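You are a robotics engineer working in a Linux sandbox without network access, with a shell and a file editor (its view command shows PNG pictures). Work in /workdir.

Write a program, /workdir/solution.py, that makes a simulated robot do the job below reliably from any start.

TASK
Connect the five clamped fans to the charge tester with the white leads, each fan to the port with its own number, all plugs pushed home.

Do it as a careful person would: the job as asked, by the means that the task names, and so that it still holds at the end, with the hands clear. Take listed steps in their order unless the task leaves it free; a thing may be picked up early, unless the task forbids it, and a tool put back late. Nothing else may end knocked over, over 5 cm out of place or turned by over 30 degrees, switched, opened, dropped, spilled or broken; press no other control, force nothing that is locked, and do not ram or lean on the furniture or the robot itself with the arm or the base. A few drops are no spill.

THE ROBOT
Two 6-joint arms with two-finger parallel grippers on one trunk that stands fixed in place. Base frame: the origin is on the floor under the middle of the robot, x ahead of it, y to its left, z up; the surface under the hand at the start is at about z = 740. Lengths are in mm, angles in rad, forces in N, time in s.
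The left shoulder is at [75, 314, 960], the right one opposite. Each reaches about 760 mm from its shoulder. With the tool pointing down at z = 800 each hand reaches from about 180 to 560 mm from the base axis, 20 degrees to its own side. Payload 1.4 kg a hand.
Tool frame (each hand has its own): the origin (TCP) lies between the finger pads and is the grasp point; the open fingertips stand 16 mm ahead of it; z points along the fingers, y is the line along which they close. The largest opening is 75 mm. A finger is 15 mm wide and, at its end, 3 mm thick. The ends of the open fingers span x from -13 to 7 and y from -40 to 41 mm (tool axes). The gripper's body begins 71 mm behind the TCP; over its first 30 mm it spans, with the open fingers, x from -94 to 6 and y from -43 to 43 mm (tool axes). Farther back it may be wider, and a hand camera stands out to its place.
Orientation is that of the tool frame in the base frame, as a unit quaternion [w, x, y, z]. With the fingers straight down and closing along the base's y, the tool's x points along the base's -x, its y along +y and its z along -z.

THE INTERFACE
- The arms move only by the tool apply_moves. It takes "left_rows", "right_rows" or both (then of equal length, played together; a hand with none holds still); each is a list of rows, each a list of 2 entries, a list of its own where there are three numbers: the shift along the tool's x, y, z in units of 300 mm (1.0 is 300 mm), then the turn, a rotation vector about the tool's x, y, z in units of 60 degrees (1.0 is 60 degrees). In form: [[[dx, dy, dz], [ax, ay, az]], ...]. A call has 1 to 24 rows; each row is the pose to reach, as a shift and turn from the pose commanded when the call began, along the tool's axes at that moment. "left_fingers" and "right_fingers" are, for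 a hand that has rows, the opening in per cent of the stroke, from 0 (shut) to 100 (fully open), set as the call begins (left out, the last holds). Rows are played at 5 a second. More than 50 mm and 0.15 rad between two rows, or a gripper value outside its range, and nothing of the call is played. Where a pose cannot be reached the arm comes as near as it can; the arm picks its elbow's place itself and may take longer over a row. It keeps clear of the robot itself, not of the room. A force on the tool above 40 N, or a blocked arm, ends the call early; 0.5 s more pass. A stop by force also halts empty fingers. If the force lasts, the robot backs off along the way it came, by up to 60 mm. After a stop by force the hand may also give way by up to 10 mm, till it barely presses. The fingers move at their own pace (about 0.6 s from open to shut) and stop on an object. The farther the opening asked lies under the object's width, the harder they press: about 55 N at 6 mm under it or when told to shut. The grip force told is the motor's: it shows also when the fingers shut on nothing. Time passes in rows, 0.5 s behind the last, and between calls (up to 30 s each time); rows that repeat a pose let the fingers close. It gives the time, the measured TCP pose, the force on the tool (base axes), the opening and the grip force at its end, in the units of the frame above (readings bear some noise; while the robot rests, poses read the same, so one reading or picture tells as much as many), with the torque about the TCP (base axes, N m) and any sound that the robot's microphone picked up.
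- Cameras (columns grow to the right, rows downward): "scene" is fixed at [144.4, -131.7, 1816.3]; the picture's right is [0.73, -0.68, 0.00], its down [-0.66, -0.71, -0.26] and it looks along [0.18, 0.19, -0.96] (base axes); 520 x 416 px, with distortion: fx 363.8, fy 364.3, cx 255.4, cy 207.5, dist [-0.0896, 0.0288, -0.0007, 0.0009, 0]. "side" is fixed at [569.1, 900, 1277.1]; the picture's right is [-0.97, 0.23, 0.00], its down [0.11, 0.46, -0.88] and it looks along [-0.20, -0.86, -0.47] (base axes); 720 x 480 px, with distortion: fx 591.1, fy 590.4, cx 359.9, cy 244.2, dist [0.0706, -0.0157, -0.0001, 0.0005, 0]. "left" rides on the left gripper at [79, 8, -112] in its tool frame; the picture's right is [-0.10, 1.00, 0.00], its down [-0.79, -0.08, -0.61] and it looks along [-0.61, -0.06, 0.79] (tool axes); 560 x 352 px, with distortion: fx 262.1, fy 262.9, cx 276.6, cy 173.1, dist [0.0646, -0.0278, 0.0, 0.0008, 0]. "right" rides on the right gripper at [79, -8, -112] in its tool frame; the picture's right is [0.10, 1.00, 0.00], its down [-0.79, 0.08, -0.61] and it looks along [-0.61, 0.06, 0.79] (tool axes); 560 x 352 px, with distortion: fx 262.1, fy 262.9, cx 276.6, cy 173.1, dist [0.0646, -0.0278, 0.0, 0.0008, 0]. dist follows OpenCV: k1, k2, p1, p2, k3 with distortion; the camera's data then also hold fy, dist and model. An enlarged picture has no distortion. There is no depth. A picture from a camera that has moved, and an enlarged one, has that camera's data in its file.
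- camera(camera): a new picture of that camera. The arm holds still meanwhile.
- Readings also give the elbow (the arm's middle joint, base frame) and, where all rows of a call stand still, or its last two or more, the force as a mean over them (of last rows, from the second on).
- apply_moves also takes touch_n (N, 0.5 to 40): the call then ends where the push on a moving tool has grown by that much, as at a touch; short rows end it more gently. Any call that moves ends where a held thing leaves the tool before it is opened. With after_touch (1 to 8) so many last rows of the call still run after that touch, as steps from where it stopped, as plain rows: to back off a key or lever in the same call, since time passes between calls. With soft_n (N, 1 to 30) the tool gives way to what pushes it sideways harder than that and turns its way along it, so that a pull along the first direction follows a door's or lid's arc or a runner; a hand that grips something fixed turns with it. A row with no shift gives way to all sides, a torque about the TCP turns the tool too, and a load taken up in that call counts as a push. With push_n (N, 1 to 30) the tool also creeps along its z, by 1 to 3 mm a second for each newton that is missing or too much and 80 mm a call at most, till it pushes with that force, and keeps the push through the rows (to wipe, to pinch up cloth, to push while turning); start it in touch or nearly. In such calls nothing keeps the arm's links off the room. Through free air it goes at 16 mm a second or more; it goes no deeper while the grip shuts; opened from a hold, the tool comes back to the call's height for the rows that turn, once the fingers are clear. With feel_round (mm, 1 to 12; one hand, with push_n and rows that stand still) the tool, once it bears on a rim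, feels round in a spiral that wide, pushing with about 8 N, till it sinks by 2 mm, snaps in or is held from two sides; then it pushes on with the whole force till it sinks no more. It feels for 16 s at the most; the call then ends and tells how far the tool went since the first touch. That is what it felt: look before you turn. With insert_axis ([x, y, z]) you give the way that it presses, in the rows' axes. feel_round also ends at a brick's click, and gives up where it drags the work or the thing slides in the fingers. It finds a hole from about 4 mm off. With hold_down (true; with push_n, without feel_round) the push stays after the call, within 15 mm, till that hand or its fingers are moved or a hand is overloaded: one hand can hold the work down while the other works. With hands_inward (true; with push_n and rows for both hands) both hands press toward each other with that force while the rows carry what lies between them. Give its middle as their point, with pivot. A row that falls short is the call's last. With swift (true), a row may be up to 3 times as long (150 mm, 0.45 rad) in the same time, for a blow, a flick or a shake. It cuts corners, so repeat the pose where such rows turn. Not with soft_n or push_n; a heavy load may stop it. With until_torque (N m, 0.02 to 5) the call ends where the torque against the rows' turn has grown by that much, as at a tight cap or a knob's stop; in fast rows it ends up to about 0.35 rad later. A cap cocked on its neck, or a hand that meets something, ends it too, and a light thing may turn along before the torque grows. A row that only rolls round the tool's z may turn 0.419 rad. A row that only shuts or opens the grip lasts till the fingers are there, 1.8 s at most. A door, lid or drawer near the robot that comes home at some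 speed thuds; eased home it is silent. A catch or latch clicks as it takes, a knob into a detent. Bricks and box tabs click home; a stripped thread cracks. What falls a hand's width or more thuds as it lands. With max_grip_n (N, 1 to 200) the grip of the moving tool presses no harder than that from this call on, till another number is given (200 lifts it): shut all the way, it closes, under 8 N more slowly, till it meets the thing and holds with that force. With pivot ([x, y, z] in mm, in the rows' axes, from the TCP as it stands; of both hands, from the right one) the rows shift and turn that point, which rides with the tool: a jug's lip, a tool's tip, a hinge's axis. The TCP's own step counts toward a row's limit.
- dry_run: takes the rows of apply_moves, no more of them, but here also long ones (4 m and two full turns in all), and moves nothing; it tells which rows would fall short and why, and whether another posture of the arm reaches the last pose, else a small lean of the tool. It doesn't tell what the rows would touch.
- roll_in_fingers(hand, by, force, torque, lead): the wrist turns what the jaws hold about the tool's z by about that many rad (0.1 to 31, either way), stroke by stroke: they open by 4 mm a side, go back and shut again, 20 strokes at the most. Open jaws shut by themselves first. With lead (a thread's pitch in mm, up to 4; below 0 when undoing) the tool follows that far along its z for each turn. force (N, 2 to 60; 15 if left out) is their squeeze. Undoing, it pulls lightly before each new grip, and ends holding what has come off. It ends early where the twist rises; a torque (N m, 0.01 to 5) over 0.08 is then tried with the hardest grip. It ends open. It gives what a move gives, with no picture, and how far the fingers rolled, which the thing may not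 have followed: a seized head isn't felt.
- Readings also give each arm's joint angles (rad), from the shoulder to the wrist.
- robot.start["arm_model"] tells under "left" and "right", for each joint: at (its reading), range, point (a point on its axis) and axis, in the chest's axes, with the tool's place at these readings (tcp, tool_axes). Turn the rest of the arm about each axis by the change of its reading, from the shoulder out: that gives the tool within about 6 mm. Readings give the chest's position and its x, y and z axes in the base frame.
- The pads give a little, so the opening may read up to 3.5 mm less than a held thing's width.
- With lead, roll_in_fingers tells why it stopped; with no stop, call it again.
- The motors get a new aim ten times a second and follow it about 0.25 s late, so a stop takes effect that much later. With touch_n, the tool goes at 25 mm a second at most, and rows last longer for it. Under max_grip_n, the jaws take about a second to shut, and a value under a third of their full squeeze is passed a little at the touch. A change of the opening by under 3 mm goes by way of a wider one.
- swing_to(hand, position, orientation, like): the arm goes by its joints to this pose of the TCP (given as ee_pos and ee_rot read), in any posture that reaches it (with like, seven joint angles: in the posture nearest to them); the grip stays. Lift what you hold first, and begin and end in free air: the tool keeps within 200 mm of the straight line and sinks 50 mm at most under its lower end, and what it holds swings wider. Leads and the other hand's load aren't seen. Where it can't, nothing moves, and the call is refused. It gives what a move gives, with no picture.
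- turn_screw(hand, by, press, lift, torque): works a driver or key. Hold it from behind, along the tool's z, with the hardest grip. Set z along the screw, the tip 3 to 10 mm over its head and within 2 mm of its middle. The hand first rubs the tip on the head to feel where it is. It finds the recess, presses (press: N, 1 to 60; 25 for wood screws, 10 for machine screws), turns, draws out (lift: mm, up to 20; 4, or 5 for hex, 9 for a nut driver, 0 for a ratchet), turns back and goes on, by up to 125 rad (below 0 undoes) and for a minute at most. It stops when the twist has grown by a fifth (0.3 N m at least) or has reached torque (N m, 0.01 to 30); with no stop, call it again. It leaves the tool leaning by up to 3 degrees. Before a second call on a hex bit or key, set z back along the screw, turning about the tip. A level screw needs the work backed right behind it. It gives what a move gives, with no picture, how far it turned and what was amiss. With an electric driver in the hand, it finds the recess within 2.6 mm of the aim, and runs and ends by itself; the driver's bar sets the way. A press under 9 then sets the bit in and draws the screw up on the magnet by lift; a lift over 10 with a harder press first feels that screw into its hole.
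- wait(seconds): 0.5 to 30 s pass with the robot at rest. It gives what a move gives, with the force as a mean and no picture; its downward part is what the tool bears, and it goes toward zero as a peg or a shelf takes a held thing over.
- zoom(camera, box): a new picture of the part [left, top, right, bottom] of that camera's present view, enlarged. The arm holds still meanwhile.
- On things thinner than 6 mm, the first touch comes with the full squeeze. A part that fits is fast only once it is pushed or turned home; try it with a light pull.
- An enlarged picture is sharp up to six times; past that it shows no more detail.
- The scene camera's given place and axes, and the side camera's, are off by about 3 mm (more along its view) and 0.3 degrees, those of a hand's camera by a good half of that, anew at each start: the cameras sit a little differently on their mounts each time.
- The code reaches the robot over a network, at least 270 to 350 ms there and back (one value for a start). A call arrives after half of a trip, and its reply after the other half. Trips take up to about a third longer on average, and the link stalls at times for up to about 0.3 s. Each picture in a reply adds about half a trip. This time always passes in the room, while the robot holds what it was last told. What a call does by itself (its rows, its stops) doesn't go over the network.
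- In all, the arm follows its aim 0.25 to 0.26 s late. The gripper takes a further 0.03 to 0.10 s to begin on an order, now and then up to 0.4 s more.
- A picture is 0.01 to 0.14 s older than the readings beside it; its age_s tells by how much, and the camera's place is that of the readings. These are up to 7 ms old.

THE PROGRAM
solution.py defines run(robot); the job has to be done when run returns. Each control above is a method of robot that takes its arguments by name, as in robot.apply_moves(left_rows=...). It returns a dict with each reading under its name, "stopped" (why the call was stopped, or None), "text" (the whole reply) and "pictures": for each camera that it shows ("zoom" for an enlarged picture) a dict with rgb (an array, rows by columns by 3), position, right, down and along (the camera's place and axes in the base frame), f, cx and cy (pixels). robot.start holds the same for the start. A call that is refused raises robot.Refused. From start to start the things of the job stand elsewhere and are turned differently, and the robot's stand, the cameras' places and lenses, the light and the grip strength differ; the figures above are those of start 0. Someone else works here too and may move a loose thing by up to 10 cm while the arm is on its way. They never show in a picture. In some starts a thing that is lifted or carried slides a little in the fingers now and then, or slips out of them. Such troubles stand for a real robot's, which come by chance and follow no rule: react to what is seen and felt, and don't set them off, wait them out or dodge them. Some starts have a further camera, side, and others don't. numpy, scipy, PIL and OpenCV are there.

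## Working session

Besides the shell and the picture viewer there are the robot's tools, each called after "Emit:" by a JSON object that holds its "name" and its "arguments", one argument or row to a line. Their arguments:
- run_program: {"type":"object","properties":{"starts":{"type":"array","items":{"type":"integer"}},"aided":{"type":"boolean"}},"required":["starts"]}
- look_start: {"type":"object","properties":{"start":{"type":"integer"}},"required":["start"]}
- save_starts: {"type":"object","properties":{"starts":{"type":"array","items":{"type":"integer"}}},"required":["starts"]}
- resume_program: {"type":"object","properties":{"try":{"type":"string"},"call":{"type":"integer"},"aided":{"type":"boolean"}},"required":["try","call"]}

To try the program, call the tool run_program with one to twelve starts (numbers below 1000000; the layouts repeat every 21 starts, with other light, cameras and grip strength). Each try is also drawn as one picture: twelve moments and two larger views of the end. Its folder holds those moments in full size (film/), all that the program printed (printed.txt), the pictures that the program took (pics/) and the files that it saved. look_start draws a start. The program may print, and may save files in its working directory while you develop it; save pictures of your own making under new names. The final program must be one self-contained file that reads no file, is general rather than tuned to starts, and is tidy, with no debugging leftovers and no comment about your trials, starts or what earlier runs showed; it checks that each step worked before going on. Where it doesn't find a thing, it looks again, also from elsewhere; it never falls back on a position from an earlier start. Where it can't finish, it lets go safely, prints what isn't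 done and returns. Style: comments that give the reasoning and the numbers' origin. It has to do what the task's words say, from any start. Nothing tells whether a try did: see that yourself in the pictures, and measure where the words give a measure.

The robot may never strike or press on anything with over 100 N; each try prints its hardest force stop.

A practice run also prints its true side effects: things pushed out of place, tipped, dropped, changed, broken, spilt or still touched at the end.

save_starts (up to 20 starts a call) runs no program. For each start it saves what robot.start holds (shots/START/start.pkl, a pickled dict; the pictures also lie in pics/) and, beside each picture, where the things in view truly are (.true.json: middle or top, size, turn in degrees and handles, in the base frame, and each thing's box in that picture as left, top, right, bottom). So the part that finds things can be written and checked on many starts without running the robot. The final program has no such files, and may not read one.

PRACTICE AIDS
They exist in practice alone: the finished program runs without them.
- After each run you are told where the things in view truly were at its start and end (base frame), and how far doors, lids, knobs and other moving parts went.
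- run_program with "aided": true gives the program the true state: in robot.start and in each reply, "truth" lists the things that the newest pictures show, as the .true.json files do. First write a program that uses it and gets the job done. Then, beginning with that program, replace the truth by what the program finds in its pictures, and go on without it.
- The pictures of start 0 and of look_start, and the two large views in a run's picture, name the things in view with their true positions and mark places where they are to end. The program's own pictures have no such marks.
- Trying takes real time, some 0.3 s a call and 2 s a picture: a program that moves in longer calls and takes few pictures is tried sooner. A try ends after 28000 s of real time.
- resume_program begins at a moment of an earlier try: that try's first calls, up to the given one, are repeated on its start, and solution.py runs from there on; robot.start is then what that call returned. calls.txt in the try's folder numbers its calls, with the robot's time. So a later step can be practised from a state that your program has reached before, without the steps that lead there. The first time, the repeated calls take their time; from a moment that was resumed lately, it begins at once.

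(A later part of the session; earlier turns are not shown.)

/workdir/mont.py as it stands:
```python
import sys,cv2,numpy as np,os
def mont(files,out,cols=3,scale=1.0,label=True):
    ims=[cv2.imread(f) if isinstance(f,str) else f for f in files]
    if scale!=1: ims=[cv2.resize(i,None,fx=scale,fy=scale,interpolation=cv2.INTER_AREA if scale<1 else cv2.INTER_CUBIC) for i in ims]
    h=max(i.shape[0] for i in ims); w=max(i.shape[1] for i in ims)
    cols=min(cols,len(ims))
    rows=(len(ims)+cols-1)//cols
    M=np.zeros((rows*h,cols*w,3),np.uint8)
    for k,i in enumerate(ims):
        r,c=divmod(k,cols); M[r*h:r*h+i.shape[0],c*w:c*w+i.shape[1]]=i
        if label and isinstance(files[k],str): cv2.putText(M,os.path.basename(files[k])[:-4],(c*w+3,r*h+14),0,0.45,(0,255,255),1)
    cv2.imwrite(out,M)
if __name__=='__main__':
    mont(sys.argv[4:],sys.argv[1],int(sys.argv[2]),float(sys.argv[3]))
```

```bash
cd /workdir && cat src/a_core.py
```

```text
import cv2
import numpy as np
from numpy.linalg import inv, norm
from scipy import ndimage as ndi
from scipy.spatial.transform import Rotation

TABLE = -35.5
PITCH = 70.0


def turn(v):
    return cv2.Rodrigues(np.asarray(v, float))[0]


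def rotvec(R):
    return Rotation.from_matrix(R).as_rotvec()


def pose(p=(0, 0, 0), R=None):
    T = np.eye(4)
    T[:3, 3] = p
    if R is not None:
        T[:3, :3] = R
    return T


def apply(T, P):
    return np.asarray(P, float) @ T[:3, :3].T + T[:3, 3]


def shifted(T, d):
    return pose(T[:3, 3] + d, T[:3, :3])


def to_step(T):
    return np.r_[T[:3, 3], rotvec(T[:3, :3])]


def from_step(d):
    return pose(d[:3], turn(d[3:]))


def between(A, B, t):
    return pose(A[:3, 3] * (1 - t) + B[:3, 3] * t, A[:3, :3] @ turn(t * rotvec(A[:3, :3].T @ B[:3, :3])))


def attitude(heading, tilt):
    return turn([0, 0, np.radians(heading)]) @ turn([0, -np.radians(tilt), 0]) @ np.diag([-1.0, 1, -1])


class View:
    def __init__(self, c):
        self.rgb = np.ascontiguousarray(c['rgb'])
        self.f = np.array([c['f'], c.get('fy', c['f'])])
        self.c = np.array([c['cx'], c['cy']])
        self.dist = np.array(c.get('dist', np.zeros(5)), float)
        axes = np.array([c['right'], c['down'], c['along']]).T
        self.told = pose(c['position'], Rotation.from_matrix(axes).as_matrix())
        self.T, self.lens, self.opening = self.told, None, None
        self.h, self.w = self.rgb.shape[:2]
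        self.gray = self.rgb.astype(np.float32) @ np.float32([.5, .25, .25])

    def project(self, X):
        z = np.maximum(X[..., 2], 1.0)
        x, y = np.clip(X[..., 0] / z, -1.5, 1.5), np.clip(X[..., 1] / z, -1.1, 1.1)
        k1, k2, p1, p2, k3 = self.dist
        r = x * x + y * y
        g = 1 + r * (k1 + r * (k2 + r * k3))
        return np.stack([x * g + 2 * p1 * x * y + p2 * (r + 2 * x * x),
                         y * g + p1 * (r + 2 * y * y) + 2 * p2 * x * y], -1) * self.f + self.c

    def pixel(self, P):
        return self.project(apply(inv(self.T), P))

    def rays(self, uv):
        K = np.array([[self.f[0], 0, self.c[0]], [0, self.f[1], self.c[1]], [0, 0, 1]])
        n = cv2.undistortPoints(np.array(uv, float).reshape(-1, 1, 2), K, self.dist).reshape(-1, 2)
        return np.c_[n, np.ones(len(n))]

    def hidden(self, X):
        if self.lens is None:
            return np.zeros(len(X), bool)
        reach = norm(X, axis=1)[:, None, None]
        way = X[:, None] / reach * (np.minimum(reach, 190) - np.arange(0, 110, 2.0)[:, None])
        return in_fingers(apply(self.lens, way), self.opening, 0.4).any(1)

    def inside(self, uv, margin=0):
        return ((uv[..., 0] >= margin) & (uv[..., 0] <= self.w - 1 - margin)
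                & (uv[..., 1] >= margin) & (uv[..., 1] <= self.h - 1 - margin))


def sample(image, uv):
    uv = uv.astype(np.float32)
    return cv2.remap(image, uv[..., 0], uv[..., 1], cv2.INTER_LINEAR, borderMode=cv2.BORDER_REPLICATE)


def edge(a, b, light, kind=1, step=4.0):
    a, b = np.array(a, float), np.array(b, float)
    count = max(2, int(norm(b - a) / step) + 1)
    return [np.r_[a + (b - a) * t, (b - a) / norm(b - a), light, kind] for t in np.linspace(0, 1, count)]


def tester_edges():
    M = []
    for y in PITCH * np.arange(-2, 3):
        for s in (-1, 1):
            M += edge([s * 25.15, y - 24, 0], [s * 25.15, y + 24, 0], [s, 0, 0], 0)
            M += edge([-19, y + s * 30.3, 0], [19, y + s * 30.3, 0], [0, s, 0], 0)
    M += edge([30.5, -172, 0], [30.5, 172, 0], [-1, 0, 0], 1, 8) + edge([-43, -172, 0], [-43, 172, 0], [1, 0, 0], 1, 8)
    for s in (-1, 1):
        M += edge([-38, s * 178, 0], [26, s * 178, 0], [0, -s, 0], 1, 6)
    return np.array(M)


def socket_edges():
    M = []
    for y in PITCH * np.arange(-2, 3):
        c = SOCKET + [0, y, 0]
        for s in (-1, 1):
            M += edge(c + [0, -4.2, s * 1.8], c + [0, 4.2, s * 1.8], [0, 0, s], 1, 0.6)
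            M += edge(c + [0, s * 5, -1.2], c + [0, s * 5, 1.2], [0, s, 0], 1, 0.3)
    return np.array(M)


def finger_edges():
    M = []
    for s in (-1, 1):
        heel, toe = HEEL + [0, s * 37.45, 0], TOE + [0, s * 37.45, 0]
        front, back = np.array([-.667, 0, -.745]), np.array([0, s * .18, -1])
        M += edge(heel - [2, 0, 0], toe + [2, 0, 0], [0, -s, 0], 1, 1)
        M += edge(toe + 2 * front, toe + 16 * front, [0, -s, 0], 1, 1)
        M += edge(heel + [0, s * 2.84, 0] + 4 * back, heel + [0, s * 2.84, 0] + 25 * back, [0, s, 0], 1, 1)
    return np.array(M)


def in_fingers(P, opening, margin=0.0):
    back, out = HEEL[2] - P[..., 2], np.abs(P[..., 1]) - opening / 2
    return ((back > -margin) & (out > -margin) & (out < margin + np.maximum(2.84 + .18 * back, .55 * back - 7))
            & (P[..., 0] < HEEL[0] + margin) & (P[..., 0] > TOE[0] - .9 * back - margin))


HEEL = np.array([6.1, 0, 14.6])
TOE = np.array([-4.8, 0, 14.6])
FINGER_EDGES = finger_edges()
SOCKET = np.array([178.6, 0, 16.1])
TESTER_EDGES = tester_edges()
SOCKET_EDGES = socket_edges()
BENCH_EDGES = np.vstack([TESTER_EDGES, SOCKET_EDGES])


def find_edges(view, T, model, reach):
    X = apply(T, model[:, :3])
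    uv = view.project(X)
    along = view.project(X + model[:, 3:6] @ T[:3, :3].T) - uv
    light = view.project(X + model[:, 6:9] @ T[:3, :3].T) - uv
    n = np.c_[-along[:, 1], along[:, 0]] / (norm(along, axis=1)[:, None] + 1e-9)
    n *= np.sign((n * light).sum(1))[:, None]
    at = np.arange(-reach - 3, reach + 3.01, 0.5)
    P = np.log(sample(view.gray, uv[:, None] + at[None, :, None] * n[:, None]) + 300) * 400
    smooth = ndi.gaussian_filter1d(P, 2, axis=1)
    dip = np.minimum(np.roll(smooth, 5, 1), np.roll(smooth, -5, 1)) - smooth
    line = ndi.gaussian_filter1d(P, 2.5, axis=1, order=2, truncate=6) * 20 * (ndi.maximum_filter1d(dip, 5, axis=1) > 2.5)
    rise = ndi.gaussian_filter1d(P, 2, axis=1, order=1) * 2
    S, at = np.where(model[:, 9:10] == 0, line, rise)[:, 5:-5], at[5:-5]
    peak = (S[:, 1:-1] > S[:, :-2]) & (S[:, 1:-1] >= S[:, 2:]) & (S[:, 1:-1] > 5)
    k = np.argmax(peak * np.sqrt(np.abs(S[:, 1:-1])) * np.exp(-(at[1:-1] / reach) ** 2), 1) + 1
    i = np.arange(len(model))
    d = at[k] + np.clip(0.25 * (S[i, k - 1] - S[i, k + 1]) / (S[i, k - 1] - 2 * S[i, k] + S[i, k + 1] - 1e-6), -.5, .5)
    return uv + n * d[:, None], n, peak.any(1) & view.inside(uv, 3) & (X[:, 2] > 20)


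def edge_errors(view, X, seen, n, ok, reach):
    uv = view.project(X)
    r = ((seen - uv) * n).sum(1)
    slope = np.stack([((view.project(X + e * 0.01) - uv) * n).sum(1) * 100 for e in np.eye(3)], 1)
    return r, slope, ok / (1 + (r / (reach * 0.25)) ** 2) ** 2


def fit_camera(view, start, prior, info, model, reaches):
    T = start
    for reach in reaches:
        seen, n, ok = find_edges(view, inv(T), model, reach)
        for _ in range(5):
            X = apply(inv(T), model[:, :3])
            r, G, w = edge_errors(view, X, seen, n, ok, reach)
            J = -np.c_[G, np.cross(X, G)]
            H = 3 * J.T @ (J * w[:, None])
            T = T @ from_step(np.linalg.solve(H + info, 3 * J.T @ (w * r) + info @ to_step(inv(T) @ prior)))
    return T, H, ok & (np.abs(r) < 0.8)


def match_tester(view, T, span, angles):
    res = 1.5
    m = int(span / res)
    X, Y = np.meshgrid(np.arange(-45 - m, 38 + m) * res, np.arange(-134 - m, 135 + m) * res, indexing='ij')
    x, y = X[m:-m, m:-m], Y[m:-m, m:-m]
    u = (y + PITCH / 2) % PITCH - PITCH / 2
    face = ((x > -43) & (x < 30.5) & (abs(y) < 178)).astype(np.float32)
    face *= ~((abs(x) < 3.2) & (abs(u) < 7)) & (np.hypot(x, u + 20) > 3.3)
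    face *= 1 - 0.5 * ((abs(x) < 9) & (abs(u - 20.5) < 6.5))
    face *= 1 - 0.3 * (abs(np.maximum(abs(x) - 25.15, abs(u) - 30.3)) < 0.8)

    def band(a):
        return cv2.GaussianBlur(a, (0, 0), 1.2) - 0.85 * cv2.GaussianBlur(a, (0, 0), 6)

    face, found = band(face), []
    for a in np.radians(angles):
        centre = np.array([0, np.clip(T[1, 3], -140, 140), 0])
        D = pose(centre) @ pose(R=turn([0, 0, a])) @ pose(-centre)
        uv = view.project(apply(inv(T) @ D, np.stack([X, Y, 0 * X], -1)))
        S = cv2.matchTemplate(band(sample(view.gray, uv)) * view.inside(uv), face, cv2.TM_CCOEFF_NORMED)
        _, score, _, (j, i) = cv2.minMaxLoc(S)
        found.append((score, inv(D @ pose([(i - m) * res, (j - m) * res, 0])) @ T))
    return max(found, key=lambda f: f[0])


JOINTS = [0, 1, 3, 4, 5, 6]
STICK = np.array([7.0, 22, 11, 11, 10, 8.5]) / 1000
SAG = np.array([0.0, 1.5, 4, 0, 0, 0]) / 1000
STIFF = np.array([80.0, 80, 80, 10, 10, 10]) * 1000
PLAY = 0.0025
SCATTER = np.diag([0.5] * 3 + [0.003] * 3) ** 2


class Stopped(Exception):
    pass


class Hand:
    def __init__(self, robot, name, base):
        self.robot, self.name, self.base = robot, name, base
        self.side = 1 if name == 'left' else -1
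        start = robot.start
        m, chest = start['arm_model'][name], np.array(start['chest position'])
        self.zero = np.array(m['at'])[JOINTS]
        self.limits = np.array(m['range'])[JOINTS] + [0.01, -0.01]
        self.limits[2] = 0.3, 2.85
        self.points = np.array(m['point'])[JOINTS] + chest
        self.axes = np.array(m['axis'])[JOINTS]
        self.axes /= norm(self.axes, axis=1)[:, None]
        self.rest = pose(np.array(m['tcp']) + chest, Rotation.from_matrix(np.array(m['tool_axes']).T).as_matrix())
        self.mount = inv(self.rest) @ View(start['pictures'][name]).told
        self.q, self.slack = self.zero.copy(), np.zeros(6)
        self.error = np.zeros(22)
        self.doubt = np.diag(np.r_[.012, .012, .02, .045, .035, .06, 12, 15, 3, .005, [1.9] * 3, [.003] * 3, [.3] * 6] ** 2)
        self.error[16:] = [1.25, .1, .2, .4, 1.15, .8]
        self.local = np.eye(4)
        self.aim = self.rest
        self.read(start)

    def forward(self, q):
        T, points, axes = np.eye(4), [], []
        for point, axis, angle in zip(self.points, self.axes, q - self.zero):
            points.append(apply(T, point))
            axes.append(T[:3, :3] @ axis)
            R = turn(axis * angle)
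            T = T @ pose(point - R @ point, R)
        T = T @ self.rest
        axes = np.array(axes)
        return T, np.vstack([np.cross(axes, T[:3, 3] - points).T, axes.T])

    def inverse(self, T, q, margin=0.0):
        for _ in range(40):
            at, J = self.forward(q)
            e = np.r_[T[:3, 3] - at[:3, 3], 200 * rotvec(T[:3, :3] @ at[:3, :3].T)]
            if norm(e) < 0.02:
                break
            J[3:] *= 200
            d = np.linalg.solve(J.T @ J + (5 + 3 * norm(e)) * np.eye(6), J.T @ e)
            q = np.clip(q + d * min(1, 0.3 / np.abs(d).max()), self.limits[:, 0] + margin, self.limits[:, 1] - margin)
        return q, norm(e)

    def stand(self, error):
        return pose(error[6:9], turn([0, 0, error[9]])) @ self.base

    def tool_at(self, error):
        return self.stand(error) @ self.forward(self.q + error[:6] + error[16:] * self.slack)[0]

    def lens(self, error):
        return pose(error[10:13]) @ self.mount @ pose(R=turn(error[13:16]))

    @property
    def T(self):
        return self.tool_at(self.error) @ self.local

    def joints_for(self, T, seed=None, margin=0.08):
        seed = self.q if seed is None else seed
        q, miss = self.inverse(inv(self.stand(self.error)) @ T @ inv(self.local), seed + self.error[:6], margin)
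        return q - self.error[:6], miss

    def track(self, q):
        self.slack = np.clip(self.slack - (q - self.q), -PLAY, PLAY)
        self.q = q

    def read(self, reply):
        n = self.name
        q = np.array(reply[n + '_joint angles'])[JOINTS]
        at, J = self.forward(q)
        J = J[:3]
        self.track(q + J.T @ np.linalg.solve(J @ J.T + 1e4 * np.eye(3), reply[n + '_ee_pos'] - at[:3, 3]))
        self.width, self.force, self.reply = reply[n + '_width'], np.array(reply[n + '_ft_force']), reply

    def look(self, box=None):
        if box is None:
            reply = self.robot.camera(camera=self.name)
            view = View(reply['pictures'][self.name])
        else:
            reply = self.robot.zoom(camera=self.name, box=[int(b) for b in box])
            view = View(reply['pictures']['zoom'])
        self.track(self.inverse(view.told @ inv(self.mount), self.q)[0])
        view.T, view.lens, view.opening = self.T @ self.lens(self.error), self.lens(self.error), self.width
        dev_pic(self, view, reply)  #DEV
        return view

    def predict(self, camera):
        prior = camera(self.error)
        return prior, np.array([to_step(inv(prior) @ camera(self.error + e * 1e-4)) * 1e4 for e in np.eye(22)]).T

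    def absorb(self, A, spread, d, H):
        K = self.doubt @ A.T @ inv(spread)
        self.error = self.error + K @ d
        self.doubt = self.doubt - K @ (spread - inv(H + inv(spread))) @ K.T

    def learn_fingers(self, view):
        prior, A = self.predict(self.lens)
        spread = A @ self.doubt @ A.T + SCATTER / 25
        T, H, ok = fit_camera(view, prior, prior, inv(spread), FINGER_EDGES, (25, 18, 12, 8, 5, 3, 3))
        log('fingers', self.name, ok.mean(), to_step(inv(prior) @ T)[:3])  #DEV
        if ok.mean() < 0.6:
            return False
        self.absorb(A, spread, to_step(inv(prior) @ T), H)
        self.local = np.eye(4)
        return True

    def learn(self, view, model=BENCH_EDGES, free=True, least=60):
        prior, A = self.predict(lambda error: self.tool_at(error) @ self.lens(error))
        spread = A @ self.doubt @ A.T + SCATTER
        lever = np.array([[1, 0, 0, 0, 200, 0], [0, 1, 0, -200, 0, 0], [0, 0, 0, 0, 0, 100]])
        unsure = np.sqrt(np.trace(lever @ spread @ lever.T))
        start = match_tester(view, prior, min(60, 4 * unsure), np.arange(-10, 11, 2))[1] if unsure > 3 else view.T
        scale = view.f[0] / 260
        T, H, ok = fit_camera(view, start, prior, inv(spread), model, (8 * scale, 5 * scale, 3 * scale, 2 + scale / 2, 2))
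        d = to_step(inv(prior) @ T)
        log('learn', self.name, ok.sum(), unsure, d[:3], np.degrees(d[3:]), 'chi', d @ inv(spread) @ d)  #DEV
        if ok.sum() < (150 if unsure > 3 else least):
            return False
        if free:
            self.absorb(A, spread, d, H)
        self.local = inv(self.tool_at(self.error)) @ T @ inv(self.lens(self.error))
        view.T = T
        return True

    def play(self, aims, fingers=None, **options):
        poses, last = [], self.aim
        for T in aims:
            d = to_step(inv(last) @ T)
            count = int(max(1, np.ceil(norm(d[:3]) / 48), np.ceil(norm(d[3:]) / 0.14)))
            poses += [between(last, T, (i + 1) / count) for i in range(count)]
            last = T
        for i in range(0, len(poses), 24):
            steps = [to_step(inv(self.aim) @ T) for T in poses[i:i + 24]]
            options[self.name + '_rows'] = [[(d[:3] / 300).tolist(), (d[3:] / (np.pi / 3)).tolist()] for d in steps]
            if fingers is not None:
                options[self.name + '_fingers'] = float(np.clip(fingers / 0.75, 0, 100))
            self.read(self.robot.apply_moves(**options))
            self.aim = poses[i:i + 24][-1]
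            dev_move(self)  #DEV
            if self.reply['stopped'] or 'out of reach' in self.reply['text']:
                raise Stopped(self.reply['stopped'] or 'out of reach')

    def swing(self, T):
        x, y, z, w = Rotation.from_matrix(T[:3, :3]).as_quat()
        self.read(self.robot.swing_to(hand=self.name, position=T[:3, 3].tolist(), orientation=[w, x, y, z]))
        self.aim = T

    def go(self, *targets, step=35.0, rest=2, force=None, gentle=True, **options):
        poses = [self.T, *targets]
        gaps = [to_step(inv(A) @ B) for A, B in zip(poses, targets)]
        marks = np.cumsum([0] + [max(norm(d[:3]), 320 * norm(d[3:]), 1e-3) for d in gaps])
        stops, pace = [marks[-1]], min(step, 1.2) if gentle else step
        while stops[-1] > pace:
            stops.append(stops[-1] - pace)
            pace = min(step, pace * 1.9)
        q, slack, aims = self.q + self.error[16:] * self.slack, self.slack, []
        trace = [(self.q, self.inverse(self.aim, self.q)[0])]  #DEV
        lead = np.clip(self.inverse(self.aim, self.q)[0] - self.q + SAG, -STICK, STICK)
        for s in stops[::-1]:
            i = min(np.searchsorted(marks, s), len(targets))
            new, miss = self.joints_for(between(poses[i - 1], poses[i], (s - marks[i - 1]) / (marks[i] - marks[i - 1])), q)
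            lead = np.clip(lead + (new - q) / 0.0015 * STICK, -STICK, STICK)
            slack = np.clip(slack - (new - q) * 2, -PLAY, PLAY)
            q = new
            load = 0 if force is None else self.forward(q)[1][:3].T @ force / STIFF
            aims.append(self.forward(np.clip(q + lead - SAG - self.error[16:] * slack + load, *self.limits.T))[0])
            trace.append((q - self.error[16:] * slack, q + lead - SAG - self.error[16:] * slack + load))  #DEV
        self.play(aims + aims[-1:] * rest, **options)
        DEV.setdefault('go', []).append(dict(h=self.name, trace=np.array(trace), q=self.q, force=force, rest=rest, J=self.forward(self.q), gentle=gentle, T=self.T))  #DEV
        last = targets[-1]  #DEV
        log('go', self.name[0], last[:3, 3], 'err', self.T[:3, 3] - last[:3, 3], np.degrees(rotvec(self.T[:3, :3] @ last[:3, :3].T)), 'F', self.force, 'w', self.width, 'miss %.0f' % miss if miss > 1 else '')  #DEV

    def grip(self, opening, squeeze=200, rows=3):
        self.play([self.aim] * rows, fingers=opening, max_grip_n=squeeze)
```

```bash
cd /workdir && cat src/b_plug.py && cat expc.py && cat src/dev.py mk.sh
```

```text
class Shape:
    def __init__(self, name, length, width, thick, radius, nose, nose_width, nose_thick, tail, tail_radius):
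        self.name, self.length, self.width, self.thick, self.nose = name, length, width, thick, nose
        self.tip = np.array([length / 2 + nose, 0, 0])
        self.end = np.array([-length / 2 - tail, 0, 0])
        signs = np.array([[x, y, z] for x in (-1, 1) for y in (-1, 1) for z in (-1, 1)])
        ball = np.array([[x, y, z] for x in (0, 1) for y in (0, 1) for z in (0, 1)][1:], float)
        ball /= norm(ball, axis=1)[:, None]
        self.body = (signs[:, None] * (np.array([length, width, thick]) / 2 - radius + radius * ball)).reshape(-1, 3)
        self.metal = np.array([[length / 2 + x, y * (nose_width / 2 - t), z * (nose_thick / 2 - t)]
                               for x, t in ((0, 0), (nose - 2.5, 0), (nose, 0.8)) for y in (-1, 1) for z in (-1, 1)])
        ring = np.linspace(0, 2 * np.pi, 12, endpoint=False)
        self.sleeve = np.array([[-length / 2 - x, r * np.cos(a), r * np.sin(a)]
                                for x, r in ((0, tail_radius), (tail, 2.3)) for a in ring])

    def outline(self, view, C):
        parts = [self.body, self.sleeve, self.metal]
        pixels = [view.project(apply(C, P)).astype(np.float32) for P in parts]
        hulls = [cv2.convexHull(uv, returnPoints=False).ravel() for uv in pixels]
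        rows = []
        for k in range(3):
            P = parts[k][hulls[k]]
            D = np.roll(P, -1, 0) - P
            px = pixels[k][hulls[k]]
            marks = np.r_[0, np.cumsum(norm(np.roll(px, -1, 0) - px, axis=1))]
            at = np.arange(0, marks[-1], max(1.2, 0.5 * view.f[0] / C[2, 3]))
            i = np.searchsorted(marks, at, 'right') - 1
            Q = P[i] + D[i] * ((at - marks[i]) / (marks[i + 1] - marks[i]))[:, None]
            uv = view.project(apply(C, Q))
            keep = Q[:, 0] > self.end[0] + 0.5
            for j in {0, 1, 2} - {k}:
                corners = pixels[j][hulls[j]]
                sides = np.roll(corners, -1, 0) - corners
                normals = np.c_[sides[:, 1], -sides[:, 0]] / (norm(sides, axis=1)[:, None] + 1e-9)
                keep &= ((uv[:, None] - corners) * normals).sum(2).max(1) > 1.5
            rows.append(np.c_[Q, D[i] / norm(D[i], axis=1)[:, None], 0.1 * (parts[k].mean(0) - Q), np.ones(len(Q)), np.full(len(Q), k)][keep])
        return np.vstack(rows)


WIDE = Shape('wide', 24.2, 16.2, 9.2, 2.1, 8.8, 12.2, 4.5, 9, 3.35)
SMALL = Shape('small', 22.3, 12.6, 8.2, 2.1, 6.6, 8.5, 2.8, 9, 3.2)


def fit_plug(view, shape, start, prior, sigma, span):
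    P, info = start, np.diag(np.asarray(sigma, float) ** -2)
    reach, reaches = span * view.f[0] / apply(inv(view.T), P[:3, 3])[2], [3, 3]
    while reach > 3.5:
        reaches.insert(-2, reach)
        reach /= 1.5
    for reach in reaches:
        model = shape.outline(view, inv(view.T) @ P)
        model = model[~view.hidden(apply(inv(view.T) @ P, model[:, :3]))]
        if (model[:, 10] == 0).sum() < 12:
            return P, 0.0
        seen, n, ok = find_edges(view, inv(view.T) @ P, model, reach)
        for _ in range(4):
            C = inv(view.T) @ P
            r, G, w = edge_errors(view, apply(C, model[:, :3]), seen, n, ok, reach)
            G = G @ C[:3, :3]
            w = w * np.array([1, .5, .2])[model[:, 10].astype(int)]
            J = np.c_[G, np.cross(model[:, :3], G)]
            P = P @ from_step(np.linalg.solve(J.T @ (J * w[:, None]) + info, J.T @ (w * r) + info @ to_step(inv(P) @ prior)))
    good = ok & (np.abs(r) < 0.4 * reaches[-1])
    view.fitted = model, r, ok, good, P  #DEV
    return P, good[model[:, 10] == 0].mean()
def fixed(robot,cam,B,P=None,size=200):
    v=View(robot.start['pictures'][cam]); v.T=B@v.told
    if P is None: r=robot.camera(camera=cam); v=View(r['pictures'][cam])
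    else:
        uv=v.pixel(np.array(P,float)); s=size/2*v.f[0]/norm(v.T[:3,3]-P)
        r=robot.zoom(camera=cam,box=[int(max(0,uv[0]-s*1.3)),int(max(0,uv[1]-s)),int(min(v.w,uv[0]+s*1.3)),int(min(v.h,uv[1]+s))]); v=View(r['pictures']['zoom'])
    v.T=B@v.told; dev_pic(None,v,r); return v
def park(H): H.swing(pose([300,H.side*430,1000],attitude(0,0)))
def setup(robot,names=('left',)):
    hands={n:Hand(robot,n,np.eye(4)) for n in ('left','right')}
    for H in hands.values(): park(H)
    v=View(robot.camera(camera='scene')['pictures']['scene'])
    m,T=match_tester(v,pose([-390,0,-775.5])@v.told,150,[0]); B=T@inv(v.told); log('bench',m,B[:3,3]); DEV['B']=B
    out=[]
    for n in names:
        if out: park(out[-1])
        H=hands[n]; H.base=B; s=H.side
        for i,(p,hd,a) in enumerate((([-10,s*90,130],0,0),([10,s*10,90],-30*s,5),([-20,s*170,80],-30*s,0),([-10,s*60,70],20*s,12),([-42,s*70,60],0,0))):
            H.go(pose(p,attitude(hd,a)),fingers=75); H.learn(H.look())
        DEV['tag']='tips'; H.learn_fingers(H.look([180,90,380,216])); DEV['tag']=None
        log(H.error[:6]*1000,H.error[6:]); out.append(H); DEV[n]=(H.mount,H.error,H.doubt)
    return B,out
def plugs(truth,B,name):
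    return [(apply(B,t['centre']),t.get('yaw',0)+90,t.get('tilt')) for t in truth if t['name']==name]
GP=np.array([-2.,0,9])
def at(p,R,pt=GP): return pose(np.array(p)-R@pt,R)
def zoomat(H,P,half=70):
    v=View(H.robot.start['pictures'][H.name]); v.T=H.T@H.lens(H.error); u=v.pixel(np.array(P,float))
    u=np.clip(u,[half,half*352/560],[560-half,352-half*352/560])
    return H.look([u[0]-half,u[1]-half*352/560,u[0]+half,u[1]+half*352/560])
def tr(B,name,p):
    P=plugs(DEV['truth'],B,name)
    if P: log('TRUE',name,*min(P,key=lambda t:norm(t[0]-p)))
def resync(H):
    H.swing(H.forward(H.q)[0])
def flat(p,hd): return pose(p,turn([0,0,np.radians(hd)]))
def ang(P): 
    x=P[:3,0]; return np.array([np.degrees(np.arctan2(x[1],x[0])),np.degrees(np.arcsin(x[2])),np.degrees(np.arcsin(P[2,1]))])
def grasp(P,shape,tilt,up=0.):
    R=attitude(ang(P)[0],tilt); return at(apply(P,[-4.5,0,0])+[0,0,0.8+up-shape.thick/2],R,HEEL)
def pick(H,shape,p,hd,tilt):
    p=np.array(p,float); p[2]=TABLE+shape.thick/2; P=flat(p,hd)
    H.go(shifted(H.T,[0,0,max(0,80-H.T[2,3])+1]),grasp(P,shape,tilt,110),grasp(P,shape,tilt,30),fingers=34)
    v=zoomat(H,p,60); P,g=fit_plug(v,shape,P,P,[6,6,4,.1,.03,.2],8); log('on table',P[:3,3],ang(P),g,'from',p,hd)
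    for i in range(4):
        H.go(*([shifted(H.T,[0,0,4])] if i>1 else []),grasp(P,shape,tilt,9 if i==0 else 4),grasp(P,shape,tilt,6 if i==0 else 0),step=8)
        v=zoomat(H,P[:3,3],55); P,g=fit_plug(v,shape,P,P,[3,3,3,.1,.03,.1],5); e=apply(inv(P),apply(H.T,HEEL))-[-4.5,0,0.8-shape.thick/2]; log('on table',P[:3,3],ang(P),g,'heel err',e)
        if abs(e[0])<1.5 and abs(e[1])<4 and e[2]<1.0: break
    G=inv(H.T)@P; H.grip(0); log('rel',G[:3,3],'w',H.width)
    G=pose(G[:3,3]*[1,0,1],turn([0,np.arctan2(-G[2,0],G[0,0]),0])); log('pred',G[:3,3],np.degrees(rotvec(G[:3,:3]))); H.go(shifted(H.T,[0,0,25]))
    return held(H,shape,G)
def held(H,shape,G,v=None,span=2,sigma=[1,.3,1,.01,.05,.01]):
    v=v or zoomat(H,(H.T@G)[:3,3],47); P=H.T@G; P,g=fit_plug(v,shape,P,P,sigma,span); G=inv(H.T)@P; LOG[-1]['fit']=v.fitted
    log('held',G[:3,3],np.degrees(rotvec(G[:3,:3])),g,'world',P[:3,3],ang(P),'tip',apply(P,shape.tip)); return G
PAD=np.array([1.8,0,11.8])
def spun(G,a): return pose(PAD)@pose(R=turn([0,np.radians(a),0]))@pose(-PAD)@G
def inhand(G): return np.degrees(np.arctan2(G[2,0],-G[0,0]))
def refit(H,shape,G,angles):
    v=zoomat(H,apply(H.T,PAD),55); res=[]
    for a in angles:
        P=H.T@spun(G,a-inhand(G)); P,g=fit_plug(v,shape,P,P,[1.5,.3,1.5,.01,.2,.01],3); res.append((g,inv(H.T)@P,v.fitted))
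    log('refit',[(round(inhand(r[1])),round(float(r[0]),2)) for r in res]); g,G,LOG[-1]['fit']=max(res,key=lambda r:r[0]); log('refit',G[:3,3],inhand(G),g); return G
import pickle, time, traceback
np.set_printoptions(precision=1, suppress=True, linewidth=200)
LOG = []; LOGF = []; DEV = dict(clock=0, n=0)
def log(*a):
    LOGF.append('%6.1f ' % DEV['clock'] + ' '.join(('%.2f' % x if isinstance(x, float) else str(x)) for x in a))
def dev_pic(hand, view, reply):
    DEV['truth'] = reply.get('truth'); DEV['n'] += 1
    c = list(reply['pictures'].values())[0]
    LOG.append(dict(kind='pic', n=DEV['n'], h=getattr(hand, 'name', None), cam={**c, 'rgb': cv2.imencode('.png', np.ascontiguousarray(c['rgb']))[1]}, view=view, tool=hand.T if hand else None, lens=hand.lens(hand.error) if hand else None,
                    q=hand.q if hand else None, w=hand.width if hand else None, truth=reply.get('truth'), clock=DEV['clock'], tag=DEV.get('tag')))
    log('PIC', DEV['n'])
def dev_move(hand):
    DEV['clock'] = hand.reply['clock']
    extra = [l for l in hand.reply['text'].split('\n') if not l.startswith(('clock', 'left_', 'right_', 'chest', 'left joints', 'right joints'))]
    if extra: log('TEXT', extra)
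def dev_dump():
    for e in LOG:
        if 'view' in e: e['T'] = e.pop('view').T
    pickle.dump((LOG, DEV), open('log.pkl', 'wb')); open('log.txt', 'w').write('\n'.join(LOGF) + '\n')
_run = run
def run(robot):
    try: _run(robot)
    except Exception:
        print(traceback.format_exc()[-700:]); log(traceback.format_exc())
    finally: dev_dump()
cat src/a_core.py $(ls src/b_*.py 2>/dev/null) expc.py exp.py src/dev.py > solution.py
```

```bash
cd /workdir && cat exp.py && head -c 6000 runs/015_start4/log.txt | tail -c 4200; cat show.py tag.py dv.py
```

```text
def run(robot):
    B,(H,)=setup(robot)
    P=plugs(robot.start['truth'],B,'small plug'); p,hd,_=min(P,key=lambda t:norm(t[0][:2]-[110,230])); log(p,hd)
    G=pick(H,SMALL,p+H.error[6:9],hd,30)
    S=SOCKET+[0,0,0]
    def tipat(d,hd=0,up=0): return pose(S+d,turn([0,0,np.radians(hd)])@turn([0,-np.radians(up),0]))@pose(-SMALL.tip)@inv(G)
    def w(tag):
        t=min([t for t in H.reply['truth'] if t['name']=='wide plug'] or [dict(centre=[0,0,0])],key=lambda t:norm(apply(B,t['centre'])-[110,60,30]))
        log('TRUE',tag,apply(B,t['centre'])+H.error[6:9],t.get('yaw',0)+90,t.get('tilt'),t.get('foot_top_z'))
    def side(c=[100,60,0],s=200): DEV['tag']='lay'; fixed(robot,'side',B,c,s)
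    H.go(shifted(H.T,[0,0,340]),tipat([0,0,320])); side([100,30,170],400)
    for i in range(6): H.play([H.aim]); w('hang')
    for hd,up in ((-50,0),(40,0),(0,40)):
        H.go(tipat([0,0,320],hd,up),rest=10); side([100,30,170],400); w('hang %s %s'%(hd,up))
    for name,way in (('a',[([40,40,310],0),([40,40,230],0),([-30,10,120],0)]),
                     ('b',[([40,90,310],0),([40,90,230],0),([-60,-20,130],0)]),
                     ('c',[([0,40,310],-50),([0,40,230],-50),([-40,0,120],-30)]),
                     ('d',[([10,150,310],0),([10,150,230],0),([0,40,130],0)]),
                     ('e',[([40,40,310],0),([40,40,230],0),([-110,-20,150],0),([-110,-20,40],0)]),
                     ('f',[([40,80,310],40),([40,80,230],40),([-30,10,120],20)]),
                     ('g',[([0,20,310],-50),([0,20,230],-50),([-120,-20,140],-40),([-110,-20,40],0)]),
                     ('a',[([40,40,310],0),([40,40,230],0),([-30,10,120],0)])):
        H.go(tipat([-40,20,300]),tipat(*way[0]),rest=12); w(name+' top')
        H.go(*[tipat(*x) for x in way[1:]],tipat([-25,0,30]),tipat([-8,0,0]),step=18); side(); H.play([H.aim]); w(name)
        H.go(tipat([-40,0,40]))
 F [-1.7  1.1  7.3] w 33.50 
  36.9 PIC 10
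  36.9 on table [ 12.7 172.9  -2.9] [0.4 1.1 1.5] 0.39 heel err [ 9.2 -3.9  4.7]
  39.8 go l [  6.2 172.9   9.4] err [ 4.6 -3.2  5.4] [-0.5 -0.9  0. ] F [-2.3  2.4  9.8] w 33.50 
  39.8 PIC 11
  39.8 on table [ 12.6 173.   -2.8] [0.4 1.4 0.7] 0.41 heel err [ 4.4 -3.5  4.6]
  42.1 rel [ 6.6  3.5 15.8] w 0.00
  42.1 pred [ 6.6  0.  15.8] [  -0.  -150.6   -0. ]
  44.4 go l [ 10.6 170.6  39.7] err [-0.5 -0.   0.1] [-0.1 -0.1  0.1] F [-0.3  0.1 -1.3] w 0.00 
  44.4 PIC 12
  44.4 held [ 7.4  0.  16.1] [   0.  -151.3    0. ] 0.04 world [ 11.5 170.6  21.7] [ 0.6  2.3 -0.2] tip [ 29.3 170.8  22.4]
  52.5 go l [159.6   0.  353.8] err [ -83.    57.1 -223.6] [ 8.5 11.7 -2.7] F [ 0.4 -1.3  0.2] w 0.00 miss 251
  52.5 PIC 13
  54.1 TRUE hang [ 52.7 210.2 -28.4] -10.00 90 [740.0, 749.0]
  55.2 TRUE hang [ 52.7 210.2 -28.4] -10.00 90 [740.0, 749.0]
  56.2 TRUE hang [ 52.7 210.2 -28.4] -10.00 90 [740.0, 749.0]
  57.2 TRUE hang [ 52.7 210.2 -28.4] -10.00 90 [740.0, 749.0]
  58.3 TRUE hang [ 52.7 210.2 -28.4] -10.00 90 [740.0, 749.0]
  59.4 TRUE hang [ 52.7 210.2 -28.4] -10.00 90 [740.0, 749.0]
  64.9 go l [166.4  14.6 353.8] err [ -86.9   50.1 -220.1] [ 8.  13.9  1.6] F [ 1.6 -0.4 -1.4] w 0.00 miss 248
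  64.9 PIC 14
  64.9 TRUE hang -50 0 [ 52.7 210.2 -28.4] -10.00 90 [740.0, 749.0]
  73.2 go l [164.  -12.2 353.8] err [ -76.3   59.4 -259.1] [ 3.   3.9 -6.6] F [-0.4 -0.2  0.2] w 0.00 miss 271
  73.2 PIC 15
  73.2 TRUE hang 40 0 [ 52.7 210.2 -28.4] -10.00 90 [740.0, 749.0]
  79.2 go l [152.7   0.  337.4] err [ -2.8   1.7 -11.4] [ 1.1  1.5 -0.4] F [-1.4  0.3 -1.1] w 0.00 
  79.2 PIC 16
  79.2 TRUE hang 0 40 [ 52.7 210.2 -28.4] -10.00 90 [740.0, 749.0]
  87.5 go l [199.6  40.  343.8] err [-103.6   62.9 -222.5] [ 8.9 14.9 -2.6] F [-1.4  0.5 -0.3] w 0.00 miss 261
  87.5 TRUE a top [ 52.7 210.2 -28.4] -10.00 90 [740.0, 749.0]
  95.7 go l [151.6   0.   33.8] err [-26.4  21.7 -43. ] [ 4.3  6.1 -0. ] F [-1.  -0.3 -0.3] w 0.00 miss 59
  95.7 PIC 17
  97.3 TRUE a [ 52.7 210.2 -28.4] -10.00 90 [740.0, 749.0]
 100.0 go l [119.6   0.   73.8] err [-1.  -1.8  6.1] [-0.5 -0.5 -0.1] F [-2.3  1.8 -0.4] w 0.00 
 107.3 go l [199.6  90.  343.8] err [ -91.5   45.  -219.1] [ 7.7 16.  -1.8] F [-2.8  1.1 -0.9] w 0.00 miss 237
 107.3 TRUE b top [ 52.7 210.2 -28.4] -10.00 90 [740.0, 749.0]
 115.8 go l [151.6   0.   33.8] err [-27.5  19.7 -39.5] [ 4.1  5.7 -0.2] F [-1.7  2.4  0.5] w 0.00 miss 59
 115.8 PIC 18
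 117.5 TRUE b [ 52.7 210.2 -28.4] -10.00 90 [740.0, 749.0]
 120.2 go l [119.6   0.   73.8] err [ -6.6   1.9 -11.8] [ 0.7  1.4 -0.1] F [-0.3 -0.2 -0.4] w 0.00 
 128.7 go l [166.4  54.6 343.8] err [ -74.2   37.3 -201.6] [ 6.6 14.   1.5] F [-0.7  0.3  0.3] w 0.00 miss 221
 128.7 TRUE c top [ 52.7 210.2 -28.4] -10.00 90 [740.0, 749.0]
 137.1 go l [151.6   0.   33.8] err [-26.3  20.7 -37.2] [ 3.8  5.8 -0.4] F [-2.   1.6  0.5] w 0.00 miss 59
 137.1 PIC 19
 138.7 TRUE c [ 52.7 210.2 -28.4] -10.00 90 [740.0, 749.0]
 141.3 go l [119.6   0.   73.8] err [ -4.9   0.7 -12.4] [ 0.5  1.2 -0.1] F [ 0.2  0.8 -1.5] w 0.00 
 148.9 go l [169.6 150.  343.8] err [ -40.3   17.  -157.6] [ 3.8  9.7 -0.9] F [-0.4 -0.5 -0.8] w 0.00 miss 181
 148.9 TRUE d top [ 52.7 210.2 -28.4] -10.00 90 [740.0, 749.0]
 156.3 go l [151.6   0.   33.8] err [-28.7  27.9 -43.5] [4.7 7.  0.1] F [-2.4  0.7 -0.8] w 0.00 miss 59
 156.3 PIC 20
 158.0 TRUE d [ 52.7 210.2 -28.4] -10.00 90 [740.0, 749.0]
 160.7 go l [119.6   0.   73.8] err [-2.5 -1.8 -6.5] [-0.1  0.3  0.1] F [-0.2 -0.1 -1.2] w 0.00 
 168.2 go l [199.6  40.  343.8] err [-101.9   61.4 -218.7] [ 8.1 14.1 -2.3] F [-0.5 -0.7  0.9] w 0.00 miss 261
 168.2 TRUE e top [ 52.7 210.2 -28.4] -10.00 90 [740.0, 749.0]
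 177.9 go l [151.6   0.   33.8] err [-20.8  16.2 -31.7] [ 3.2  4.4 -0.1] F [ 0.8 -1.3 -0.5] w 0.00 miss 59
 177.9 PIC 21
 179.6 TRUE e [ 52.7 210.2 -28.4] -10.00 90 [740.0, 749.0]
 182.2 go l [119.6   0.   73.8] err [-1.8 -0.2 -3.1] [ 0.1  0.4 -0.1] F [ 0.   0.3 -1.1] w 0.00 
 190.4 go l [204.   67.8 343.8] err [ -81.5   49.1 -236.6] [ 3.6  6.1 -5.5] F [-1.5 -0.1 -0.3] w 0.00 miss 259
 190.4 TRUE f top [ 52.7 210.2 -28.4] -10.00 90 [740.0, 749.0]
 199.0 go l [151.6   0.   33.8] err [-28.5  21.9 -38.2] [ 4.   6.2# show.py RUNGLOB cols scale n1 n2 a-b ... : montage of logged pictures -> v/a.png
import sys,glob,pickle,cv2,numpy as np
from mont import mont
def getlog(pat):
    d=sorted(glob.glob(f'runs/{pat}'))[-1]; L,D=pickle.load(open(d+'/log.pkl','rb')); return {e['n']:e for e in L if e['kind']=='pic'},D
def cam(e): return {**e['cam'],'rgb':cv2.imdecode(e['cam']['rgb'],1)}
if __name__=='__main__':
    L,D=getlog(sys.argv[1]); ims=[]
    for a in sys.argv[4:]:
        r=[int(x) for x in a.split('-')]
        for n in range(r[0],r[-1]+1):
            if n not in L: continue
            im=cam(L[n])['rgb'][:,:,::-1]; 
            if L[n]['h']: im=im[::-1,::-1]
            s=float(sys.argv[3])*560/im.shape[1]; im=cv2.resize(im,None,fx=s,fy=s,interpolation=cv2.INTER_AREA); cv2.putText(im,str(n),(3,14),0,0.5,(0,255,255)); ims.append(im)
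    mont(ims,'v/a.png',int(sys.argv[2]))
# tag.py TAG cols width RUN... : montage of pictures logged with that tag
from show import *
ims=[]
for r in sys.argv[4:]:
    L,D=getlog(r)
    for e in L.values():
        if e['tag'] in sys.argv[1].split(','):
            im=cam(e)['rgb'][:,:,::-1]
            if e['h']: im=im[::-1,::-1]
            s=int(sys.argv[3])/im.shape[1]; im=cv2.resize(im,None,fx=s,fy=s,interpolation=cv2.INTER_AREA); cv2.putText(im,r.split('start')[-1]+':'+str(e['n']),(3,14),0,0.5,(0,255,255)); ims.append(im)
mont(ims,'v/a.png',int(sys.argv[2]))
import glob,pickle,sys
for f in ['src/a_core.py']+sorted(glob.glob('src/b_*.py')): exec(compile(open(f).read(),f,'exec'))
from show import getlog,cam
from mont import mont
np.set_printoptions(precision=2,suppress=True,linewidth=200)
def log(*a): pass
def mkview(e):
    v=View(cam(e)); v.T=e['T']; v.lens=e['lens']; v.opening=e['w']; return v
def drawfit(v,size=300,half=None):
    model,r,ok,good,P=v.fitted; uv=v.pixel(apply(P,model[:,:3])); c=v.pixel(P[:3,3]); half=half or 26*v.f[0]/apply(inv(v.T),P[:3,3])[2]; s=size/2/half
    im=cv2.warpAffine(v.rgb[:,:,::-1].copy(),np.array([[s,0,size/2-s*c[0]],[0,s,size/2-s*c[1]]]),(size,size),flags=cv2.INTER_CUBIC)
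    for u,g in zip(uv,good): cv2.circle(im,tuple(np.round((u-c)*s+size/2).astype(int)),1,(255,0,0) if g else (0,0,255),-1)
    return im[::-1,::-1].copy()
```

View /workdir/start0/pics/000_side.png

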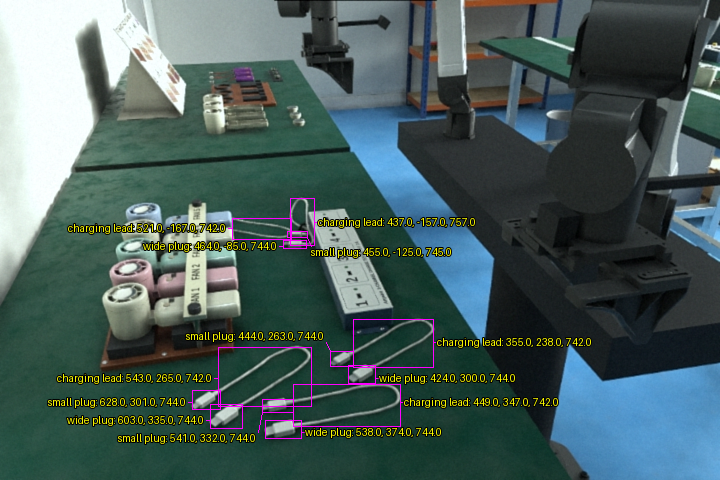

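View /workdir/start0/pics/000_scene.png

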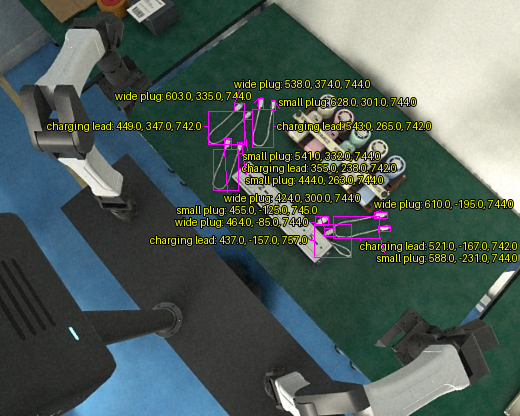

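```bash
cd /workdir && head -c 2400 runs/015_start4/log.txt; python3 show.py '015_start4' 3 0.7 5-12
```

```text
   0.0 bench 0.90 [-393.    30.  -775.5]
   7.2 go l [-10.  90. 130.] err [-0.9  0.3  0.6] [ 0.2  0.4 -0.2] F [-2.3  1.2 -1.2] w 75.00 
   7.2 PIC 1
   7.2 learn left 436 25.10 [-3.2 -9.4 -1.5] [-2.5 -1.6 -0.4] chi 2.42
  10.9 go l [10. 10. 90.] err [-0.6 -0.4  1.6] [-0.   0.1 -0. ] F [-4.2  3.2 -1.4] w 75.00 
  10.9 PIC 2
  10.9 learn left 390 2.66 [ 1.4 -1.9  0.9] [0.3 0.1 0.2] chi 5.97
  14.6 go l [-20. 170.  80.] err [ 1.7 -0.3  0. ] [-0.1 -0.4 -0.1] F [ 1.7 -1.   0.8] w 75.00 
  14.6 PIC 3
  14.6 learn left 284 2.16 [-1.2 -0.4 -1.1] [-0.3 -0.2 -0. ] chi 4.32
  19.1 go l [-10.  60.  70.] err [-0.5  0.5 -0.8] [ 0.2  0.4 -0. ] F [-2.6  2.4 -0.1] w 75.00 
  19.1 PIC 4
  19.1 learn left 413 1.79 [ 2.5  0.3 -0.6] [ 0.  -0.1 -0.1] chi 6.18
  22.5 go l [-42.  70.  60.] err [0.6 0.7 0. ] [0.4 0.3 0.1] F [-3.2  1.5 -0.5] w 75.00 
  22.5 PIC 5
  22.5 learn left 336 1.43 [0.4 0.4 0.2] [-0.1  0.  -0.1] chi 1.34
  22.5 PIC 6
  22.5 fingers left 0.90 [ 0.5 -1.8  0.5]
  22.5 [ -4.6   8.6  -3.9 -54.9  -5.5 -16.8] [-16.3   0.2   3.1   0.    0.3   0.3   0.5  -0.   -0.    0.    1.3   0.1   0.2   0.4   1.    0.8]
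  22.5 [ 62.  168.  -31.5] -10.00
  27.5 go l [ 39.3 169.3  11. ] err [ 1.3 -0.1  0.1] [-0.5  0.1 -0. ] F [-0.3 -0.2  1.1] w 33.70 
  27.5 PIC 7
  27.5 on table [ 22.  172.7 -12.7] [0.9 1.  4.4] 0.36 from [ 45.7 168.2 -31.4] -10.00
  31.3 go l [ 15.5 172.6   5.6] err [10.2 -4.2  8.9] [-0.6 -2.5  0.2] F [-1.8  2.1  9.7] w 33.50 
  31.3 PIC 8
  31.3 on table [ 16.3 172.8  -6. ] [0.4 0.8 7.4] 0.28 heel err [16.4 -4.1  8.1]
  34.2 go l [  9.8 172.8   6.3] err [ 7.6 -3.6  8.5] [-0.5 -1.9 -0. ] F [-1.4  0.5  7.2] w 33.50 
  34.2 PIC 9
  34.2 on table [ 13.1 172.9  -3.5] [0.4 0.8 1.4] 0.40 heel err [10.9 -3.9  4.8]
  36.9 go l [  6.6 172.9   8.8] err [ 8.7 -3.8  5.8] [-0.6 -1.6 -0. ] F [-1.7  1.1  7.3] w 33.50 
  36.9 PIC 10
  36.9 on table [ 12.7 172.9  -2.9] [0.4 1.1 1.5] 0.39 heel err [ 9.2 -3.9  4.7]
  39.8 go l [  6.2 172.9   9.4] err [ 4.6 -3.2  5.4] [-0.5 -0.9  0. ] F [-2.3  2.4  9.8] w 33.50 
  39.8 PIC 11
  39.8 on table [ 12.6 173.   -2.8] [0.4 1.4 0.7] 0.41 heel err [ 4.4 -3.5  4.6]
  42.1 rel [ 6.6  3.5 15.8] w 0.00
  42.1 pred [ 6.6  0.  15.8] [  -0.  -150.6   -0. ]
  44.4 go l [ 10.6 170.6  39.7] err [-0.5 -0.   0.1] [-0.1 -0.1  0.1] F [-0.3  0.1 -1.3] w 0.00 
  44.4 PIC 12
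  44.4 held [ 7.4  0.  16.1] [   0.  -151.3    0. ] 0.04 world [ 11.5 170.6  21.7] [ 
```

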